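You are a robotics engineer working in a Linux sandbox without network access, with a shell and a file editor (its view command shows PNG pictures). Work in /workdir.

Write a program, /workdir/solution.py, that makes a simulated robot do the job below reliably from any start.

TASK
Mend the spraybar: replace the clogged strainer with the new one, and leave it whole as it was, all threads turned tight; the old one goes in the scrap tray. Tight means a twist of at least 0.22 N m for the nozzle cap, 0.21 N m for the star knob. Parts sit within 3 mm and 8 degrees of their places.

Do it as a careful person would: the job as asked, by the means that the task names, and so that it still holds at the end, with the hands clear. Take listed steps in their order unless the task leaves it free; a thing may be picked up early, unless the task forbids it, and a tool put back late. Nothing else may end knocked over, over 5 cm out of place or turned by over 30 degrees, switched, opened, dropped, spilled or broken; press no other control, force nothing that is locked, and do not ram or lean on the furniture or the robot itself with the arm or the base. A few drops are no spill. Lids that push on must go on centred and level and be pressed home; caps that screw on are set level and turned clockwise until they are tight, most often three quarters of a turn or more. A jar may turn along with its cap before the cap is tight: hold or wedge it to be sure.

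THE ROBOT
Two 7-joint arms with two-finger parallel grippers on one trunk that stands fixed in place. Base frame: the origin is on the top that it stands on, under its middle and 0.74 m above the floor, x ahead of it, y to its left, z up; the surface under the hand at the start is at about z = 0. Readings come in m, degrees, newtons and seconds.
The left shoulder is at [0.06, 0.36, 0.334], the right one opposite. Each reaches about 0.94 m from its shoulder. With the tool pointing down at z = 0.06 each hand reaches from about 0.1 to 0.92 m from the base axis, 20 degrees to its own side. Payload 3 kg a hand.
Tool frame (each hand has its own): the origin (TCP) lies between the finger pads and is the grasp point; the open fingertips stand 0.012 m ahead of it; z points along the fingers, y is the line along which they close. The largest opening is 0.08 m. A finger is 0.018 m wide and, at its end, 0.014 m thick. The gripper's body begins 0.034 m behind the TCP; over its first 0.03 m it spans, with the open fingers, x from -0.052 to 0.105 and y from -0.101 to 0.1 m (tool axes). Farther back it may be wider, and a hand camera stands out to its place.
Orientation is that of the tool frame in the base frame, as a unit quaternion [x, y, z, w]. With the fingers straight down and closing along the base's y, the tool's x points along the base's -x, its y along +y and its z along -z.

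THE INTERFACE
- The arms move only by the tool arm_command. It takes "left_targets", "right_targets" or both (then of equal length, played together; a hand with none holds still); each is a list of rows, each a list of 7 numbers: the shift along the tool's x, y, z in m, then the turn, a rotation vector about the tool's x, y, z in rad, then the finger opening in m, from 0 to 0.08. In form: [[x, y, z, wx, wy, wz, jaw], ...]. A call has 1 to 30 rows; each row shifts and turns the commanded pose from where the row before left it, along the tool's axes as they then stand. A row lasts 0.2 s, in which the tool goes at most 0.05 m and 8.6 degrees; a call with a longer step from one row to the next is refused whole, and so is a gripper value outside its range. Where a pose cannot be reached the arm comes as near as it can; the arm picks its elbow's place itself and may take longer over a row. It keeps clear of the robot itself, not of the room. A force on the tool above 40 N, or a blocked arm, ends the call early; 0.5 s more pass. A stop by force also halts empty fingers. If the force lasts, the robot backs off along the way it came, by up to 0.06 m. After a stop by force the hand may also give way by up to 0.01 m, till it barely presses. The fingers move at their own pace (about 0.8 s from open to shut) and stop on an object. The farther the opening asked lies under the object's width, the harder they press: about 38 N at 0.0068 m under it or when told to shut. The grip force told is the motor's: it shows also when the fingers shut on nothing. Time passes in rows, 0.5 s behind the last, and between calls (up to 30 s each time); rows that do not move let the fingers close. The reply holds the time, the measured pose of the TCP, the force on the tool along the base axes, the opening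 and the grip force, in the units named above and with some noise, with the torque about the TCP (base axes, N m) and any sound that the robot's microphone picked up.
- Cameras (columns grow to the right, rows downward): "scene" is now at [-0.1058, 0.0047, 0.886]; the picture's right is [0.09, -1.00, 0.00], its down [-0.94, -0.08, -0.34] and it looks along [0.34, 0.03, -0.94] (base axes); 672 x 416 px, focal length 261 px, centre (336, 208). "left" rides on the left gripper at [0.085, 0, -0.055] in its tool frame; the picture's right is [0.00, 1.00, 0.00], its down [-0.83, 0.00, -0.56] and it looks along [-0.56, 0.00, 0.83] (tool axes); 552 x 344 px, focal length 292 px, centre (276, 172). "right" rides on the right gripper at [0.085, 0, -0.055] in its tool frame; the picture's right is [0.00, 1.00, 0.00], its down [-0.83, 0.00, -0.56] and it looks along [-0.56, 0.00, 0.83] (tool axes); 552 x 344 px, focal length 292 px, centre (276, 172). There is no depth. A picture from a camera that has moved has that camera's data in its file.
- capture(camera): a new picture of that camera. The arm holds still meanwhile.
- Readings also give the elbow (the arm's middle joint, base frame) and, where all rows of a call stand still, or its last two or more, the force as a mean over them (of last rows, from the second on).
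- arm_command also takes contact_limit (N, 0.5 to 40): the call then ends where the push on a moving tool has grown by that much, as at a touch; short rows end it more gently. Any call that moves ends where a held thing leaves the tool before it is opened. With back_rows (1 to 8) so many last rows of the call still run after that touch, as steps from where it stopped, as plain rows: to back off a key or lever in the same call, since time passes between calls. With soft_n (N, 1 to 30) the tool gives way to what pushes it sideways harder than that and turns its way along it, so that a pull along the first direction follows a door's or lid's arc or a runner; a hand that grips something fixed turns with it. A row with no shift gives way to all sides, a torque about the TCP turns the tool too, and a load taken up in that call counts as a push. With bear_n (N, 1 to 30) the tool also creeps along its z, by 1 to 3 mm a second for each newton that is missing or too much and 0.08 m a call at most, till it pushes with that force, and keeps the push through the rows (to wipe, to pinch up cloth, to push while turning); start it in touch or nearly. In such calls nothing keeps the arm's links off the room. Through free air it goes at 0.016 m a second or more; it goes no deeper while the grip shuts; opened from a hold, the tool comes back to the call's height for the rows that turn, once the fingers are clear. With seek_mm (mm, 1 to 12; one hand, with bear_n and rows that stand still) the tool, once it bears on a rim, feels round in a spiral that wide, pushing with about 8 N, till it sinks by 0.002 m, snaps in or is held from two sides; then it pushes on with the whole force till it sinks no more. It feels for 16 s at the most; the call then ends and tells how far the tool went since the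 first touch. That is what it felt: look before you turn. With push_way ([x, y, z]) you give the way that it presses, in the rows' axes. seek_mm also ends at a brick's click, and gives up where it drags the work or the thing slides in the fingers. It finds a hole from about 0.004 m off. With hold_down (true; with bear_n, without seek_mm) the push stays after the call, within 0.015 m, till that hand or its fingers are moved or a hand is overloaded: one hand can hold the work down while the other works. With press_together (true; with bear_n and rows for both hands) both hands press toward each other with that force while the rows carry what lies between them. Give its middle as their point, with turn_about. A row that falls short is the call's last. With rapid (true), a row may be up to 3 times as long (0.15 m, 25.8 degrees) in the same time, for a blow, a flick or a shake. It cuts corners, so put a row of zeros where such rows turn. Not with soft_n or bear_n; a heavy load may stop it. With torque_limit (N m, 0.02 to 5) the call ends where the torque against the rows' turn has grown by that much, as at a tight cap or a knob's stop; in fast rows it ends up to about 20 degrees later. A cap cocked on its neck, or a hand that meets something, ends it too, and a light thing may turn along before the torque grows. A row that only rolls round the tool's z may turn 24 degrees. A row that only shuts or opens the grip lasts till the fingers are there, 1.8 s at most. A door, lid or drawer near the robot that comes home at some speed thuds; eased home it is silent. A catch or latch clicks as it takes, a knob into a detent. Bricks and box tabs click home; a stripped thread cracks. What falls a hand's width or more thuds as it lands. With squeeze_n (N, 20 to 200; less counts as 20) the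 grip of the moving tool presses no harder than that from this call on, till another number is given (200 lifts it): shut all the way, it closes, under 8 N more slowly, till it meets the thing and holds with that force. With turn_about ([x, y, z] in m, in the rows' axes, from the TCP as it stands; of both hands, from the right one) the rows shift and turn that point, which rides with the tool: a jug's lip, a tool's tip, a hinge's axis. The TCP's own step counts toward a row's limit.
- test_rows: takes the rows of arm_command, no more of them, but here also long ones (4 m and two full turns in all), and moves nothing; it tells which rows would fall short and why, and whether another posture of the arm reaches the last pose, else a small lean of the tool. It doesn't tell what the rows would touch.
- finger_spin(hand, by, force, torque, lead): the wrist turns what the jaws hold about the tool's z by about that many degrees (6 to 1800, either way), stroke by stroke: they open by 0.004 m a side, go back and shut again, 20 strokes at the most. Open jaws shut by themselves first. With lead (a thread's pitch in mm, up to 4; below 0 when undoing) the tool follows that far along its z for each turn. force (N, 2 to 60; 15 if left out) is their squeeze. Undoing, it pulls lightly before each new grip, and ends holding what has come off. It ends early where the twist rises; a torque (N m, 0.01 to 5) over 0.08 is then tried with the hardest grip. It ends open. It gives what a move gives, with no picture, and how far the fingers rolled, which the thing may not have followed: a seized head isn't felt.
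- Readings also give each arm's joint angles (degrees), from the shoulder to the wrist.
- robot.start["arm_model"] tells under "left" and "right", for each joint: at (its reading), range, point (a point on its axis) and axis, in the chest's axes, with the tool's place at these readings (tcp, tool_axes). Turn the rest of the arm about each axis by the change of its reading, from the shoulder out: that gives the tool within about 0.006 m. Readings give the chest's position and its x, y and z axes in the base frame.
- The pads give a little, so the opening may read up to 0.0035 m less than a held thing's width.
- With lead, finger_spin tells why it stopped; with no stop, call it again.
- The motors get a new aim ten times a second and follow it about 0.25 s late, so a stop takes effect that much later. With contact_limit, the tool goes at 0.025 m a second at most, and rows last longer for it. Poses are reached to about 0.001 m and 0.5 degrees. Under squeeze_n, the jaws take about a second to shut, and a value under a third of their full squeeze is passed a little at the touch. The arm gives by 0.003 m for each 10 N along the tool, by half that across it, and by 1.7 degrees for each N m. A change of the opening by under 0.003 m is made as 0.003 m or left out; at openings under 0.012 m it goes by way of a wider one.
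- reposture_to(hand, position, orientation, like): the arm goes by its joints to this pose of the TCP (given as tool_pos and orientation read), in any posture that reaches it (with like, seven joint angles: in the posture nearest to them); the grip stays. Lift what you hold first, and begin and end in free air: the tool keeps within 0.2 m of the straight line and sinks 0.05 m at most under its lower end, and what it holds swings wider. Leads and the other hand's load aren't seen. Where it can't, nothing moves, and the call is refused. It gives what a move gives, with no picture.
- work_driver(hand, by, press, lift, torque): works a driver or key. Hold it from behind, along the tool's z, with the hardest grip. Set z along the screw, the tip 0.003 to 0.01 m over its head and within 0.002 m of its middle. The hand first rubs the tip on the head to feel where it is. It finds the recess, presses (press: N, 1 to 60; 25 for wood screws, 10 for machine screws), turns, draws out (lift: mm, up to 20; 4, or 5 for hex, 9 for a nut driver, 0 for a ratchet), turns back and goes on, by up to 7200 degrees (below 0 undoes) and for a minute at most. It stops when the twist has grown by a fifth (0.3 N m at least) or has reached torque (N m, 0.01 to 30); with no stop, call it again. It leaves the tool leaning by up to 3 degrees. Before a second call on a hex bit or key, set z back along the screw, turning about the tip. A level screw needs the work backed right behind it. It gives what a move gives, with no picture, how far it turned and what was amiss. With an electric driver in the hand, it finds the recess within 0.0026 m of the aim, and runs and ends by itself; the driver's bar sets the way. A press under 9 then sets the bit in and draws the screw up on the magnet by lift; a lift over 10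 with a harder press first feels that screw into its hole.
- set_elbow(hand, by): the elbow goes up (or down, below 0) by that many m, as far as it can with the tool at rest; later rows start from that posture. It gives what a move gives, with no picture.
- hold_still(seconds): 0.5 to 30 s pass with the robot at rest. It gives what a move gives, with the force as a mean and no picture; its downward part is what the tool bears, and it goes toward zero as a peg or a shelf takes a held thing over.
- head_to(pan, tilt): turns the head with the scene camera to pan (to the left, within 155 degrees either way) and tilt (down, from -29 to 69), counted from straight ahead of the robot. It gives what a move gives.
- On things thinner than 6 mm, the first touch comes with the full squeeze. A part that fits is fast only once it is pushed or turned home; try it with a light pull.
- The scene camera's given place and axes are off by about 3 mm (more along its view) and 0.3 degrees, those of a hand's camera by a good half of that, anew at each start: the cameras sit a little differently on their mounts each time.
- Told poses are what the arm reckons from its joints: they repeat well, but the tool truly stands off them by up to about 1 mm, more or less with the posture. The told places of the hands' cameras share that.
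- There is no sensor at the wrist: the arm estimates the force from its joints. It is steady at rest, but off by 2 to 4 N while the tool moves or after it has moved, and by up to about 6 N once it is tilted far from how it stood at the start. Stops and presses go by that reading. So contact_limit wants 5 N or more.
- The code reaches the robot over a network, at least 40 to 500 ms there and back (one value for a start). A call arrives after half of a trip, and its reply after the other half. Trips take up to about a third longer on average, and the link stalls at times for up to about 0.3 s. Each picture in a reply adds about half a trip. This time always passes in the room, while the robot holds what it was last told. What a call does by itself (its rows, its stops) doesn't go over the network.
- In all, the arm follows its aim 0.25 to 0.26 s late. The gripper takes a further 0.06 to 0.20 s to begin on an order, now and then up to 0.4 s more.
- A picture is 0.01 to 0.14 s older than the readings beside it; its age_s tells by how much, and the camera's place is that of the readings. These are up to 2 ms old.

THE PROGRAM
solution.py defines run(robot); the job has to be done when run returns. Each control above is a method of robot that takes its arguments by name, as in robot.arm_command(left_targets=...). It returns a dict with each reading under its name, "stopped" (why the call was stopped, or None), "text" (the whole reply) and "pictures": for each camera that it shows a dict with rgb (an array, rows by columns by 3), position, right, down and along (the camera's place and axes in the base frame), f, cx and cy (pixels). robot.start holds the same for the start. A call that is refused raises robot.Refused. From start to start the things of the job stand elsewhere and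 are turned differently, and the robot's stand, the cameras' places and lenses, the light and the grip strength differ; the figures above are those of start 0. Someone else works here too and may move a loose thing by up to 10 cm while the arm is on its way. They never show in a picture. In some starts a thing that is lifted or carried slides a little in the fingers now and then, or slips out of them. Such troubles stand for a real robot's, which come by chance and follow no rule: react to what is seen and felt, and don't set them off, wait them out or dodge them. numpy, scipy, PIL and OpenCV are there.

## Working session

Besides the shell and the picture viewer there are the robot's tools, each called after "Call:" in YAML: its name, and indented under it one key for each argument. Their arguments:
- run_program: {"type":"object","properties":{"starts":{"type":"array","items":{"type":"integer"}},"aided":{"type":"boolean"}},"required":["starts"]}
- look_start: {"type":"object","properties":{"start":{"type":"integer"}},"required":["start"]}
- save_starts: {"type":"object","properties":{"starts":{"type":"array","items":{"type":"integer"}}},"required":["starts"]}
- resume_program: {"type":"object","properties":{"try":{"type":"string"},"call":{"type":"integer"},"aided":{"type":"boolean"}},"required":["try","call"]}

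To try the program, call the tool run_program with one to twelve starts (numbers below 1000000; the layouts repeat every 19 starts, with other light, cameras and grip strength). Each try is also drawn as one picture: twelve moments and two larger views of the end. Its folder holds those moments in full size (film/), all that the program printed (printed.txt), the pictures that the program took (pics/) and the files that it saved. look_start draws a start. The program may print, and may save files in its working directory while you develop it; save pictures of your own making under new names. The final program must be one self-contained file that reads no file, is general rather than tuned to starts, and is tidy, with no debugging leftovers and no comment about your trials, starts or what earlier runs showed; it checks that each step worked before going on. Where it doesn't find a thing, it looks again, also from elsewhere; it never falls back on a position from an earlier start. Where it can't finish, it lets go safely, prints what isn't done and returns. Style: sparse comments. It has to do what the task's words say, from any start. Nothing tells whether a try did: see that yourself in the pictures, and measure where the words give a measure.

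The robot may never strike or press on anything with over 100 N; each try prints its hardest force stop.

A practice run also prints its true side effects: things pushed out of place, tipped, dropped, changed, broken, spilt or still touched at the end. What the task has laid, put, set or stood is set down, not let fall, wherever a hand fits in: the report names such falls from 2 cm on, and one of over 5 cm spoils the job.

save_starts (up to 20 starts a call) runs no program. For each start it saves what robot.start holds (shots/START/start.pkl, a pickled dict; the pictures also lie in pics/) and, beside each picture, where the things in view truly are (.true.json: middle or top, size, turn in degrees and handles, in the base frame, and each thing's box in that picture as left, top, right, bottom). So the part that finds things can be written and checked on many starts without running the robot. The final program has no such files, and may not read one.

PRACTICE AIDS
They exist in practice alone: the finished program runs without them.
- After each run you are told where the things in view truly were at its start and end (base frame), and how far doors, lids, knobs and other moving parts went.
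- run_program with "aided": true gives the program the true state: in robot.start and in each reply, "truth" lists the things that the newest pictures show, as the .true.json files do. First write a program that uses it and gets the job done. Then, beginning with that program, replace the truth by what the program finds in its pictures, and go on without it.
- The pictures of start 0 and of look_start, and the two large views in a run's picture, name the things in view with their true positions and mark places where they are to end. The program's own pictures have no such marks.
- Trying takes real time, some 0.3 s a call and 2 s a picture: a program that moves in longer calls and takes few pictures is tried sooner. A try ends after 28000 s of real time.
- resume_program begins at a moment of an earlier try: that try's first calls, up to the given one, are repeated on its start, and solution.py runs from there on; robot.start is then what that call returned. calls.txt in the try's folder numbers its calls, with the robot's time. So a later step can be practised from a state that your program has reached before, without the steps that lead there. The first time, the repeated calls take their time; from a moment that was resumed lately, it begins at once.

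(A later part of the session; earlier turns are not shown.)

```bash
cd /workdir/dev && cat kin.py view.py arm.py parts.py
```

```text
from contextlib import suppress
from dataclasses import dataclass, replace
from functools import partial
from itertools import combinations, islice, permutations
from typing import NamedTuple

import cv2
import numpy as np
from scipy.ndimage import maximum_filter1d
from scipy.optimize import least_squares
from scipy.spatial.transform import Rotation

UP = np.array([0.0, 0.0, 1.0])


def unit(v):
    return np.asarray(v, float) / np.linalg.norm(v)


def turn(vector):
    return Rotation.from_rotvec(vector).as_matrix()


def turn_of(matrix):
    return Rotation.from_matrix(matrix).as_rotvec()


def about_z(degrees):
    return turn(np.multiply.outer(np.radians(degrees), UP))


def about_x(degrees):
    return turn(np.multiply.outer(np.radians(degrees), [1.0, 0.0, 0.0]))


def about_y(degrees):
    return turn(np.multiply.outer(np.radians(degrees), [0.0, 1.0, 0.0]))


def heading(vector):
    return np.degrees(np.arctan2(vector[1], vector[0]))


def apart(a, b):
    """The level distance between points."""
    return np.linalg.norm((np.asarray(a) - b)[..., :2], axis=-1)


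def facing(yaw, tilt=0.0):
    """Tool axes: fingers down, the camera looking toward yaw; tilt > 0 swings the camera up."""
    return about_z(yaw) @ np.diag([-1.0, 1.0, -1.0]) @ about_y(tilt)


def swing(a, b):
    """The angle between orientations, in degrees."""
    return np.degrees(np.linalg.norm(turn_of(a @ b.T), axis=-1))


def wrap(degrees):
    return (degrees + 180.0) % 360.0 - 180.0


class Chain:
    """Forward and inverse kinematics of one arm, for many poses at once; angles in degrees."""

    def __init__(self, start, name):
        model = start['arm_model'][name]
        chest, axes = np.array(start['chest position']), np.array(start['chest axes'])
        self.side = 1 if name == 'left' else -1
        self.at = np.array(model['at'])
        self.low, self.high = np.array(model['range']).T
        self.points = chest + np.array(model['point']) @ axes
        self.axes = np.array([unit(a) for a in np.array(model['axis']) @ axes])
        self.tcp = chest + np.array(model['tcp']) @ axes
        self.tool = Rotation.from_matrix((np.array(model['tool_axes']) @ axes).T).as_matrix()
        self.shoulder = self.points[0]

    def forward(self, q):
        q = np.radians(np.atleast_2d(q) - self.at)
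        R, t = np.tile(np.eye(3), (len(q), 1, 1)), np.zeros((len(q), 3))
        points, axes = [], []
        for k in range(7):
            points.append(t + R @ self.points[k])
            axes.append(R @ self.axes[k])
            R = R @ turn(q[:, k:k + 1] * self.axes[k])
            t = points[-1] - R @ self.points[k]
        return t + R @ self.tcp, R @ self.tool, np.stack(points, 1), np.stack(axes, 1)

    def bearing(self, p):
        d = np.atleast_2d(p) - self.shoulder
        return np.degrees(np.arctan2(d[:, 1], d[:, 0]))

    def seed(self, p, R):
        """The plain elbow-up posture nearest to each pose."""
        bearing = self.bearing(p)
        yaw = np.degrees(np.arctan2(-R[:, 0, 1], R[:, 1, 1]))
        middle = (self.low[6] + self.high[6]) / 2
        q = np.tile([0.0, 20.0, 0.0, 120.0, 0.0, 40.0, 0.0], (len(bearing), 1))
        q[:, 0] = -self.side * bearing
        q[:, 6] = middle + wrap(self.side * (yaw - bearing) - middle)
        return q

    def inverse(self, p, R, q=None, margin=5.0):
        """Joint angles for each pose, and whether they reach it."""
        p, R = np.atleast_2d(p), np.reshape(R, (-1, 3, 3))
        q = self.seed(p, R) if q is None else np.array(np.broadcast_to(q, (len(p), 7)), float)
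        low, high = self.low + margin, self.high - margin
        high[2] = max(50.0, np.abs(q[:, 2]).max() + 5)
        low[2] = -high[2]
        weight = np.ones((len(p), 7))
        for _ in range(40):
            at, axes_now, points, axes = self.forward(q)
            miss = np.hstack([p - at, 0.3 * turn_of(R @ axes_now.transpose(0, 2, 1))])
            good = np.linalg.norm(miss, axis=1) < 5e-4
            if good.all():
                break
            J = np.concatenate([np.cross(axes, at[:, None] - points), 0.3 * axes], 2) * weight[..., None]
            gain = np.linalg.solve(J.transpose(0, 2, 1) @ J + 2e-4 * np.eye(6), miss[..., None])
            step = np.degrees((J @ gain)[..., 0]) * weight
            q += step / np.maximum(1.0, np.abs(step).max(1, keepdims=True) / 15.0)
            weight = np.where((q < low) | (q > high), 0.2, np.minimum(1.0, weight * 1.3))
            q = np.clip(q, low, high)
        return q, good


# Hue range in degrees and least saturation, after balancing on the grey bench.
COLOURS = {
    'red': (-14, 9, 0.40),
    'orange': (9, 27, 0.62),
    'wood': (14, 33, 0.24),
    'brown': (12, 38, 0.16),
    'gold': (33, 66, 0.27),
    'blue': (200, 238, 0.33),
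}


class View:
    """One picture with its camera; `mount` corrects the camera's told place and turn."""

    def __init__(self, picture, gain=None, mount=np.zeros(6)):
        rgb = np.asarray(picture['rgb'], np.float32)
        self.gain = self.balance(rgb) if gain is None else gain
        self.rgb = cv2.GaussianBlur(rgb, (0, 0), 0.7) * np.float32(self.gain / 255)
        self.hue, _, self.value = cv2.split(cv2.cvtColor(self.rgb, cv2.COLOR_RGB2HSV))
        self.white = self.rgb.min(2)
        self.saturation = (self.value - self.white) / (self.value + 0.03)
        self.f = picture['f']
        self.centre = np.array([picture['cx'], picture['cy']]) - 0.5
        self.told_at = np.array(picture['position'], float)
        self.told_axes = Rotation.from_matrix(
            np.array([picture['right'], picture['down'], picture['along']]).T).as_matrix()
        self.remount(mount)

    @staticmethod
    def balance(rgb):
        pixels = rgb[::3, ::3].reshape(-1, 3) + 1.0
        pixels = pixels[(pixels.min(1) > 30) & (pixels.max(1) < 235)]
        ratios = np.log(pixels / pixels[:, 1:2])
        grey = np.median(ratios, 0)
        for _ in range(3):
            grey = np.median(ratios[np.abs(ratios - grey).max(1) < 0.08], 0)
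        return np.exp(-grey)

    def remount(self, mount):
        self.at = self.told_at + self.told_axes @ mount[:3]
        self.axes = self.told_axes @ turn(mount[3:])

    def project(self, points):
        seen = (np.asarray(points) - self.at) @ self.axes
        return self.centre + self.f * seen[..., :2] / np.maximum(seen[..., 2:], 1e-3)

    def on_level(self, pixels, z):
        flat = (np.asarray(pixels, float) - self.centre) / self.f
        rays = np.concatenate([flat, np.ones_like(flat[..., :1])], -1) @ self.axes.T
        return self.at + rays * (z - self.at[2]) / np.minimum(rays[..., 2:], -1e-3)

    def inside(self, pixels, border=2):
        return ((pixels >= border) & (pixels <= np.array(self.hue.shape[::-1]) - 1 - border)).all(-1)

    @staticmethod
    def lookup(image, pixels):
        grid = np.float32(pixels.clip(-9, 9999)).reshape(len(pixels), -1, 2)
        values = cv2.remap(image, grid, None, cv2.INTER_LINEAR, borderMode=cv2.BORDER_REPLICATE)
        return values.reshape(pixels.shape[:-1] + image.shape[2:])

    def mask(self, colour):
        low, high, least = COLOURS[colour]
        mask = ((self.hue - low) % 360 < high - low) & (self.saturation > least)
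        chroma = (self.value - self.white) * mask
        return mask & (chroma > 0.42 * cv2.dilate(chroma, np.ones((5, 5), np.uint8)))

    def masks(self, colour):
        if colour in COLOURS:
            return [self.mask(colour)]
        around = cv2.medianBlur(np.uint8(255 * self.value.clip(0, 1)), 151) / 255
        dull = (self.saturation < 0.3) | (self.value < 0.3 * around)
        return [(self.value < share * around) & dull for share in (0.5, 0.62, 0.74)]

    def patches(self, colour, window=True, least=12):
        """Outlines of the patches of a colour, as pixels."""
        closed = (cv2.morphologyEx(np.uint8(mask & window), cv2.MORPH_CLOSE, np.ones((3, 3), np.uint8)) for mask in self.masks(colour))
        return [outline[:, 0].astype(float) for mask in closed
                for outline in cv2.findContours(mask, cv2.RETR_EXTERNAL, cv2.CHAIN_APPROX_NONE)[0] if cv2.contourArea(outline) >= least]


CAMERA_AT = np.array([0.085, 0.0, -0.055])
CAMERA_ALONG = unit([-0.561, 0.0, 0.828])
HOVER = 0.035
READY_JOINTS = [25.0, -35.0, 0.0, 150.0, 0.0, 65.0, -20.0]
PARKED_JOINTS = [15.0, -20.0, -90.0, 120.0, -22.0, 75.0, -45.0]


class Trouble(Exception):
    """A step that did not work."""


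class Arm:
    """One arm: its readings and the pose that it was last told."""

    def __init__(self, robot, name):
        self.robot, self.name = robot, name
        self.chain = Chain(robot.start, name)
        self.ready = [v[0] for v in self.chain.forward(READY_JOINTS)[:2]]
        self.note(robot.start)
        self.told = self.p, self.R
        self.jaw = self.opening
        self.gain = self.mount = None
        self.knocks = 0

    def note(self, reply):
        def read(key):
            return np.array(reply[f'{self.name}_{key}'])
        self.reply = reply
        self.p, self.R = read('tool_pos'), Rotation.from_quat(read('orientation')).as_matrix()
        self.force, self.torque, self.q = read('wrist_force'), read('wrist_torque'), read('joint angles')
        self.opening, self.squeeze = float(read('opening')), float(read('finger_force'))
        return reply

    @property
    def yaw(self):
        return heading([self.R[1, 1], -self.R[0, 1]])

    @property
    def back(self):
        """Upward along the faces of the jaws."""
        across = self.told[1][:, 1]
        return unit(UP - across[2] * across)

    def rows(self, poses, step):
        p0, R0 = self.told
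        rows = []
        for p, R in poses:
            spin = turn_of(R0.T @ R)
            sinking = min(p0[2], 0.2) - p[2]
            count = int(max(np.linalg.norm(p - p0) / step, sinking / 0.013, np.linalg.norm(spin) / np.radians(8.3))) + 1
            for k in range(count):
                shift = (R0 @ turn(spin * k / count)).T @ (p - p0) / count
                rows.append([float(v) for v in (*shift, *(spin / count), self.jaw)])
            p0, R0 = p, R
        return rows

    def can_follow(self, poses):
        """Asks the robot whether the poses are all in reach and clear of its own body."""
        poses = [poses[k] for k in np.unique(np.linspace(0, len(poses) - 1, 30).round().astype(int))]
        rows = [[float(v) for v in (*(R0.T @ (p - p0)), *turn_of(R0.T @ R), self.jaw)]
                for (p0, R0), (p, R) in zip([self.told, *poses], poses)]
        try:
            return 'fall short' not in self.robot.test_rows(**{f'{self.name}_targets': rows})['text']
        except self.robot.Refused:
            return False

    def follow(self, poses, step=0.045, jaw=None, rest=0, **options):
        """Runs through the poses; tells whether the last one was reached without a stop."""
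        if jaw is not None:
            self.jaw = float(np.clip(jaw, 0.0, 0.08))
        rows = self.rows(poses, step) + [[0.0] * 6 + [self.jaw]] * rest
        for k in range(0, len(rows), 30):
            reply = self.note(self.robot.arm_command(**{f'{self.name}_targets': rows[k:k + 30]}, **options))
            if reply['stopped'] or 'out of reach' in reply['text']:
                self.told = self.p, self.R
                self.knocks += 'passed its limit' in reply['text']
                return False
        self.told = poses[-1]
        return True

    def move(self, p, R=None, **options):
        return self.follow([(np.array(p, float), self.told[1] if R is None else R)], **options)

    def shift(self, by, **options):
        return self.move(self.told[0] + by, **options)

    def withdraw(self):
        return self.follow([(self.told[0] + HOVER / 2 * (self.back + k * UP), self.told[1]) for k in (0, 1)], step=0.012)

    def settle(self, p, R, within=0.0004):
        """Moves through free air to the pose and takes out what is left of the error."""
        reached = self.move(p, R, step=0.02)
        for _ in range(3):
            if not reached or max(np.linalg.norm(self.p - p), 0.12 * np.linalg.norm(turn_of(self.R.T @ R))) < within:
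                break
            self.told = self.p, self.R
            reached = self.move(p, R)
        return reached

    def posture(self, joints):
        p, R = (v[0] for v in self.chain.forward(joints)[:2])
        self.note(self.robot.reposture_to(hand=self.name, position=p.tolist(), like=list(joints),
                                          orientation=Rotation.from_matrix(R).as_quat().tolist()))
        self.told = (self.p, self.R) if self.reply['stopped'] else (p, R)

    def spin(self, **options):
        reply = self.note(self.robot.finger_spin(hand=self.name, **options))
        self.told = self.p, self.R
        self.jaw = 0.0 if self.squeeze > 5 else self.opening
        return reply

    def look(self):
        picture = self.robot.capture(camera=self.name)['pictures'][self.name]
        view = View(picture, self.gain, np.zeros(6) if self.mount is None else self.mount)
        self.gain = view.gain
        return view

    def sweep(self, p1, R1, q1, via=None):
        """Poses along arcs round the shoulder, rolling the way that the last joint allows; with a via, only there."""
        (p0, R0), hub = self.told, self.chain.shoulder
        swing = self.chain.bearing(p1)[0] - self.chain.bearing(p0)[0]
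        roll = self.chain.side * (q1[6] - self.q[6]) + swing
        change = R1 @ R0.T
        roll += wrap(heading([change[0, 0] + change[1, 1], change[1, 0] - change[0, 1]]) - roll)
        lean = turn_of(R0.T @ about_z(-roll) @ R1)
        stops = [(p0, 0), (p1, 1)] if via is None else [(p0, 0), (via, 0), (via, 1), (p1, 1)]
        keys = np.array([[apart(p, hub), self.chain.bearing(p)[0], share] for p, share in stops])
        track = [keys[:1]]
        for a, b in zip(keys, keys[1:]):
            r, bearing, share = np.abs(b - a)
            degrees = bearing + share * (abs(roll - swing) + np.degrees(np.linalg.norm(lean)))
            count = int(max(np.hypot(r, np.radians(bearing) * b[0]) / 0.025, degrees / 8.0)) + 1
            track.append(np.linspace(a, b, count + 1)[1:])
        r, bearing, share = np.vstack(track).T
        p = hub + r[:, None] * about_z(bearing)[:, :, 0]
        p[[0, -1]] = p0, p1
        R = about_z(bearing - bearing[0] + share * (roll - swing)) @ R0 @ turn(share[:, None] * lean)
        return p, R, self.q + share[:, None] * (q1 - self.q)


@dataclass(frozen=True)
class Kind:
    """The shape of a thing; heights count along its axis from its foot."""
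    height: float
    radius: float
    colour: str = ''
    length: float = 0.0   # of things that aren't round
    profile: tuple = ()   # (height, radius) of the circles that outline it
    patch: tuple = ()     # the same for its coloured portion, if that is not all of it
    rims: tuple = ()      # the same for the circles that show as edges
    faces: tuple = ()     # the same for those on its two ends
    slopes: tuple = (90,)  # of its axis, for each way that it can rest
    steady: float = 13.0  # degrees from which it settles into one of those
    width: float = 0.0    # between the jaws
    band: tuple = ()      # heights between which it has that width
    grip: float = 0.0     # height of the TCP in an upright grip
    lowest: float = 0.0   # height that the fingers stay above
    seat: float = 0.0     # height of its foot over the bench when it is in place
    entry: float = 0.0    # how far above that it first meets the bar
    thread: float = 0.0   # how far above that its thread starts
    pitch: float = 0.0    # mm a turn
    slant: float = 2.0    # degrees that the tool may lean from its axis while it is put in place
    short: float = 0.004  # how far above its seat, or the start of its thread, it counts as entered


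KNOB = Kind(0.018, 0.016, 'gold', profile=((0.0, 0.0118), (0.006, 0.0153), (0.018, 0.0153)), patch=((0.018, 0.0083),),
            rims=((0.0, 0.0118), (0.006, 0.015), (0.018, 0.015)), faces=((0.0, 0.004), (0.0184, 0.0042), (0.0184, 0.0083)),
            slopes=(90, 0, -90), steady=28, width=0.031, band=(0.007, 0.017), grip=0.016, lowest=0.003,
            seat=0.096, entry=0.010, thread=0.007, pitch=1.25, short=0.002)
KNOB_BODY = replace(KNOB, colour='black', patch=())
CAP = Kind(0.030, 0.017, 'gold', profile=((0.0, 0.017), (0.026, 0.017), (0.03, 0.014)),
           rims=((0.001, 0.0172), (0.0265, 0.0172), (0.03, 0.0145)), faces=((0.03, 0.007),),
           slopes=(90, 0, -90), steady=28, width=0.034, band=(0.01, 0.026), grip=0.024, lowest=0.005,
           seat=0.060, entry=0.042, thread=0.008, pitch=3.0)
TIP = Kind(0.024, 0.0105, 'gold', profile=((0.0, 0.004), (0.005, 0.0105), (0.008, 0.0105), (0.021, 0.0063), (0.024, 0.0045)),
           rims=((0.005, 0.0104), (0.008, 0.0104), (0.024, 0.0046)), faces=((0.024, 0.002),),
           slopes=(90, 52, -16), width=0.0125, band=(0.01, 0.021), grip=0.0215, lowest=0.009,
           seat=0.078, entry=0.005, slant=16, short=0.0028)
STRAINER = Kind(0.034, 0.0105, 'blue', profile=((0.0, 0.0068), (0.0255, 0.0105), (0.034, 0.0105)),
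                patch=((0.0235, 0.0065), (0.0255, 0.0105), (0.034, 0.0105)),
                rims=((0.0, 0.0065), (0.025, 0.0106), (0.034, 0.0104)), faces=((0.034, 0.0046),),
                slopes=(90, 8, -90), width=0.021, band=(0.026, 0.034), grip=0.0375, lowest=0.02,
                seat=0.049, entry=0.026, slant=47, short=0.012)
CLOGGED = replace(STRAINER, colour='brown', patch=(), grip=0.0388, lowest=0.0266)
GUARD = Kind(0.014, 0.025, length=0.412,
             width=0.05, band=(0.003, 0.014), grip=0.016, lowest=0.002, seat=0.082, entry=0.024)
TRAY = Kind(0.028, 0.055, 'red', length=0.13)
BLOCK = Kind(0.03, 0.035, 'wood', length=0.09)

TRAY_FLOOR = 0.004
BENCH_HALF = 0.75
STUDS = np.array([-0.188, 0.188])
NOZZLES = np.array([-0.135, -0.045, 0.045, 0.135])


def circle(radius, z=0.0, count=24):
    angles = np.arange(count) * 2 * np.pi / count
    return np.stack([radius * np.cos(angles), radius * np.sin(angles), np.full(count, z)], 1)


def lattice(*ranges):
    return np.stack(np.meshgrid(*ranges, indexing='ij'), -1).reshape(-1, len(ranges))


class Prism(NamedTuple):
    """An upright box, grown sideways by a radius."""
    middle: np.ndarray
    top: float
    axes: np.ndarray = np.eye(3)
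    half: tuple = (0.0, 0.0)
    radius: float = 0.0
    bottom: float = 0.0


class Part:
    """A loose thing: where its foot is, how it is turned, and where on the bar it belongs."""

    def __init__(self, name, kind, foot=None):
        self.name, self.kind = name, kind
        self.foot, self.axes, self.mounted = foot, np.eye(3), False
        self.seat = self.finder = None
        self.overturned = False
        x, y, levels = kind.length / 2, kind.radius, (0.0, kind.height)
        if kind.length:
            self.skin = lattice(np.linspace(-x, x, 25), [-y, 0, y], [0.0])
            self.outline = lattice([-x + 0.002, x - 0.002], [-y + 0.002, y - 0.002], levels)
        else:
            self.skin = np.vstack([circle(r, z, 12) for z, r in kind.profile])
            self.outline = np.vstack([circle(r, z) for z, r in kind.patch or kind.profile])

    def assign(self, place, axes, mounted=True):
        self.seat = np.array([place[0], place[1], self.kind.seat])
        if mounted:
            self.foot, self.axes, self.mounted = self.seat, axes, True

    def flatten(self):
        self.foot, self.axes = self.foot * [1, 1, 0], about_z(heading(self.axes[:, 0]))

    def rise(self, axes):
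        """How high its foot is over its lowest point when it is so turned."""
        return -(axes[..., 2, :] @ self.skin.T).min(-1)

    @property
    def middle(self):
        return self.foot + self.axes[:, 2] * self.kind.height / 2

    @property
    def standing(self):
        return abs(self.axes[2, 2]) > 0.95

    def prism(self):
        kind = self.kind
        if kind.length:
            top = self.foot[2] + (self.outline @ self.axes[2]).max()
            return Prism(self.middle, top, about_z(heading(self.axes[:, 0])), (kind.length / 2, kind.radius))
        top = self.foot[2] + (self.skin @ self.axes[2]).max()
        half = 0.0 if self.standing else kind.height / 2 - kind.radius / 2
        return Prism(self.middle, top, about_z(heading(self.axes[:, 2])), (half, 0.0), kind.radius)

    def solids(self):
        whole = self.prism()
        if self.kind is not TRAY:
            return [whole]
        return [whole._replace(middle=whole.middle + side * (whole.half[k] - 0.004) * whole.axes[:, k],
                               half=(whole.half[0], 0.004) if k else (0.004, whole.half[1])) for k in (0, 1) for side in (-1, 1)]
```

```bash
cd /workdir/dev && cat log.py x_drop.py x_guard.py; cat /tmp/res.sh /tmp/lg.sh /tmp/odd.sh /tmp/sum.py
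```

```text
import pickle, sys, time, traceback, os, re
np.set_printoptions(precision=4, suppress=True, linewidth=250)
_LOG = open('log.txt', 'w')
_print = print
def print(*a, **kw):
    _print(*a, **kw)
    if 'file' not in kw: _log('PRINT', *a)
_S = dict(job=None, calls=0, drop=None, keep=True)
_TRUE = {'right knob': 'star knob', 'left knob': 'star knob', 'guard': 'nozzle guard', 'cap': 'nozzle cap', 'tip': 'brass tip',
         'clogged strainer': 'clogged strainer', 'new strainer': 'new strainer', 'tray': 'scrap tray', 'block': 'strainer block'}
def _log(*a):
    print('[%d %4.0f]' % (_S['calls'], max(arm.reply['t'] for arm in _S['job'].arms)), *a, file=_LOG, flush=True)
def _truth(part, middle):
    c = [t for t in _S.get('truth') or [] if t['name'] == _TRUE[part.name] and 'centre' in t]
    return min(c, key=lambda t: np.linalg.norm(t['centre'] - middle), default=None)
def _cmp(part, foot, axes):
    m = foot + axes[:, 2] * part.kind.height / 2; t = _truth(part, m)
    lean = '%.0f' % np.degrees(np.arccos(np.clip(axes[2, 2], -1, 1)))
    return 'lean ' + lean if t is None else 'err %s lean %s/%s' % (((t['centre'] - m) * 1e3).round(1), lean, t['tilt'])
class _Robot:
    def __init__(self, robot): self._r = robot; self.start = robot.start; self.Refused = robot.Refused
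    def __getattr__(self, name):
        def call(**kw):
            job = _S['job']
            if name == 'arm_command' and _S['drop'] is not None and job.held and sys._getframe(2).f_code.co_name == 'go':
                key = job.arm.name + '_targets'; rows = kw[key]
                if len(rows) > 5:
                    k = max(2, int(_S['drop'] * len(rows))); _S['drop'] = None
                    self._r.arm_command(**{key: rows[:k] + [[0.0] * 6 + [job.arm.opening + 0.01]] * 2}); _S['calls'] += 1
                    r = self._r.arm_command(**{key: [[0.0] * 7]}); _S['calls'] += 1
                    _log('DROPPED', job.held.name, np.array(r[job.arm.name + '_tool_pos']))
                    return dict(r, stopped='dropped')
            r = getattr(self._r, name)(**kw); _S['calls'] += 1
            if name == 'capture':
                arm = job.arms[kw['camera'] == 'left']; _S['truth'] = r.get('truth')
                why = sys._getframe(2).f_code.co_name
                r['state'] = dict(q=arm.q, p=arm.p, R=arm.R, opening=arm.opening, gain=arm.gain, mount=arm.mount, held=job.held and job.held.name, hold=job.hold and tuple(job.hold),
                                  parts={q.name: (q.foot, q.axes, q.mounted, q.seat) for q in job.room.parts}, bar=(job.bar, job.bar_axes))
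                pickle.dump(r, open('s%03d_%s.pkl' % (_S['calls'], why), 'wb'))
            elif name == 'test_rows':
                if 'fall short' in r['text']: _log('   ? test', r['text'][r['text'].find('('):][:110])
            else:
                odd = [l[:90] for l in r['text'].split('\n') if not l.startswith(('t:', 'left_', 'right_', 'chest', 'head pan', 'left joints', 'right joints', 'stops so far', 'hardest press', 'strokes'))]
                if name == 'finger_spin': _log('   spin', kw['by'], 'z %.4f -> %.4f' % (job.arm.p[2], r[kw['hand'] + '_tool_pos'][2]), odd)
                elif odd and not (sys._getframe(3).f_code.co_name == 'lower' and 'as much as was asked' in odd[0] and len(odd) == 1):
                    _log('   !', sys._getframe(2).f_code.co_name, sys._getframe(3).f_code.co_name, odd)
            return r
        return call
def _wrap(name, after):
    inner = getattr(Job, name)
    def outer(self, *a, **kw):
        out = inner(self, *a, **kw); after(self, out, *a, **kw); return out
    outer.__name__ = name
    setattr(Job, name, outer)
def _pose(arm): return '%s %s yaw %.0f tilt %.0f roll %.0f' % (arm.name[0], arm.p.round(3), heading([arm.R[1, 1], -arm.R[0, 1]]), np.degrees(np.arcsin(arm.R[2, 0])), np.degrees(np.arcsin(arm.R[2, 1])))
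_wrap('spot', lambda s, out, part, views, within=0: (out or part not in (s.tray, s.block)) and _log('spot', part.name, out, *((part.foot.round(3), _cmp(part, part.foot, part.axes) if len(views) == 1 else '') if out else ())))
_wrap('spot_guard', lambda s, out, *a: _log('spot_guard', out, *((s.guard.foot.round(3), 'yaw %.1f' % heading(s.guard.axes[:, 0]), _cmp(s.guard, s.guard.foot, s.guard.axes)) if out else ())))
_gg = gauge_guard
def gauge_guard(views, edges, foot, axes):
    r = _gg(views, edges, foot, axes); _log('gauge', len(views), foot.round(3), '-> %.2f' % r[0], r[1].round(3), r[2][2].round(3), _cmp(_S['job'].guard, *r[1:])); return r
_wrap('spot_on_seat', lambda s, out, part, view: _log('on seat', part.name, out, *(('dz %.1f' % ((part.foot[2] - part.seat[2]) * 1e3), _cmp(part, part.foot, part.axes)) if out else ())))
_wrap('look_at_hold', lambda s, out, *a: _log('hold', s.held.name, _pose(s.arm), 'op %.4f dz %.1f' % (s.arm.opening, (s.hold.foot[2] - s.held.kind.grip) * 1e3), _cmp(s.held, *s.held_pose())))
_wrap('calibrate', lambda s, out, knob: _log('calibrated', s.arm.name, s.arm.mount is not None and (s.arm.mount[:3] * 1e3).round(1), knob.seat))
_wrap('hover', lambda s, out, part, *a: _log('hover', part.name, out and (_pose(s.arm), 'jaw %.3f' % out[2], 'TIGHT' * out[3], 'relay' * (not out[4]))))
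_wrap('lower', lambda s, out, part, *a: abs(out) > 0.002 and _log('lowered', part.name, 'short by %.1f' % (out * 1e3)))
_wrap('turn_over', lambda s, out, part: _log('TURNED OVER', not part.overturned, _pose(s.arm), s.arm.opening))
_wrap('drag', lambda s, out, part: _log('DRAG', part.name, out))
_wrap('seat', lambda s, out, part: out or _log('SEAT FAILED', part.name))
_wrap('tighten', lambda s, out, part: _log('tight', part.name, out))
def _state(job):
    P = lambda x: None if x is None else tuple(x)
    return dict(parts=[{k: (v.name if k == 'finder' and v else v) for k, v in q.__dict__.items() if k in ('foot', 'axes', 'mounted', 'seat', 'finder', 'overturned')} for q in job.room.parts],
                things={k: [tuple(p) for p in v] for k, v in job.room.things.items()}, bar=job.bar, bar_axes=job.bar_axes, bare=job.bare, arm=job.arm and job.arm.name,
                arms=[(a.gain, a.mount, a.jaw) for a in job.arms], calls=_S['calls'])
def _restore(job, st):
    arm = {a.name: a for a in job.arms}
    for q, d in zip(job.room.parts, st['parts']): q.__dict__.update(d); q.finder = arm.get(d['finder'])
    job.room.things = {k: [Prism(*p) for p in v] for k, v in st['things'].items()}
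    job.bar, job.bar_axes, job.bare, job.arm = st['bar'], st['bar_axes'], st['bare'], arm[st['arm']]
    for a, (a.gain, a.mount, a.jaw) in zip(job.arms, st['arms']): pass
    _S['calls'] = st['calls']
_steps = Job.steps
def _dev_steps(job):
    steps, first = _steps(job), 0
    if RESUME:
        _restore(job, pickle.load(open('/workdir/runs/%s/step%d.st' % RESUME, 'rb'))); first = RESUME[1]
    def do(k, name, f):
        pickle.dump(_state(job), open('step%d.st' % k, 'wb')); _log('== STEP', k, name)
        if DROP and job.rng.random() < DROP.get(k, 0): _S['drop'] = job.rng.uniform(0.15, 0.95)
        f(); _S['drop'] = None
    return PLAN(job, [(name, partial(do, k, name, f)) for k, (name, f) in enumerate(steps)][first:])
Job.steps = _dev_steps
RESUME, DROP, PLAN = None, None, lambda job, steps: steps
_run = run
def run(robot):
    init = Job.__init__
    def keep(self, r):
        _S['job'] = self; init(self, r); self.rng = np.random.default_rng(int(abs(np.sum(r.start['pictures']['scene']['position'])) * 1e6) if 'scene' in r.start['pictures'] else 0)
    Job.__init__ = keep
    t = time.process_time()
    try: _run(_Robot(robot))
    except Exception as e: traceback.print_exc(file=_LOG); print('CRASH', repr(e))
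    _log('cpu %.0f s' % (time.process_time() - t))
DROP = {k: 1.0 for k in range(1, 13)}
def PLAN(job, steps):
    def safe(f):
        try: f()
        except Trouble as e:
            _log('TROUBLE', e)
            if job.held: raise
            _S['bad'] = _S.get('bad', 0) + 1
            if _S['bad'] > 2: raise
    return [(n, partial(safe, f) if 'guard' not in n else f) for n, f in steps]
DROP = {3: 1.0}
_steps0 = _steps
def _steps(job):
    s = _steps0(job)
    return s[:4] + [s[10]]
# res.sh RUN STEP NSTEPS [extra python]
echo "RESUME=('$1',$2); PLAN=lambda job, steps: steps[:$3]
$4" > /workdir/dev/x_res.py; sh /workdir/dev/build.sh x_res.py; grep -a "== STEP $2 " /workdir/runs/$1/log.txt
# compact log: lg.sh run [grep -v pattern]
grep -v "spin \|calibrated\|? test\|on seat .* True\|PRINT the" runs/$1/log.txt | sed 's/  */ /g; s/\[ /[/g; s/ \]/]/g' | awk '{k=$3" "$4" "$5" "$NF; if ($0 ~ /spot .* False$/) {n++; next} if (n) {print "   (" n " x spot False)"; n=0} print}' | cut -c1-${2:-150}
for r in "$@"; do echo "=== $r"; grep -a "!\|False\|None\|PRINT\|FAILED\|TIGHT\|relay\|lowered\|TROUBLE\|DROPPED\|Error" runs/$r/log.txt | grep -v "spot new strainer False\|short by -\?[0-4]\.[0-9]$" | sed 's/  */ /g; s/\[ /[/g; s/ \]/]/g; s/the commanded pose.*//' | uniq -f2 -c | sed 's/^ *1 //' | cut -c1-170; done
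import sys,re
for run in sys.argv[1:]:
    print('==',run); L=open(f'/workdir/runs/{run}/log.txt',errors='ignore').read().split('== STEP')[1:]
    calls=re.findall(r'\[(\d+) +\d+\] == STEP',open(f'/workdir/runs/{run}/log.txt',errors='ignore').read())
    for c,s in zip(calls,L):
        k=s.split('\n')[0]; n=lambda w:len(re.findall(w,s))
        d=re.search(r'DROPPED [a-z ]+\[(.*)\]',s); first=re.search(r'DROPPED.*?spot [a-z ]+ True (\[.*?)\n',s,re.S)
        print(c,k[:26].ljust(26),'hov',n('hover'),'miss',n('False'),'drag',n('DRAG'),'seatF',n('SEAT FAILED'),'stop',n('passed its limit'),
              '|',re.sub(' +',' ',first.group(1))[:62] if first else '','|',' '.join(re.findall(r'(?:TROUBLE|Stopped:) ([a-z ]*)',s)))
```

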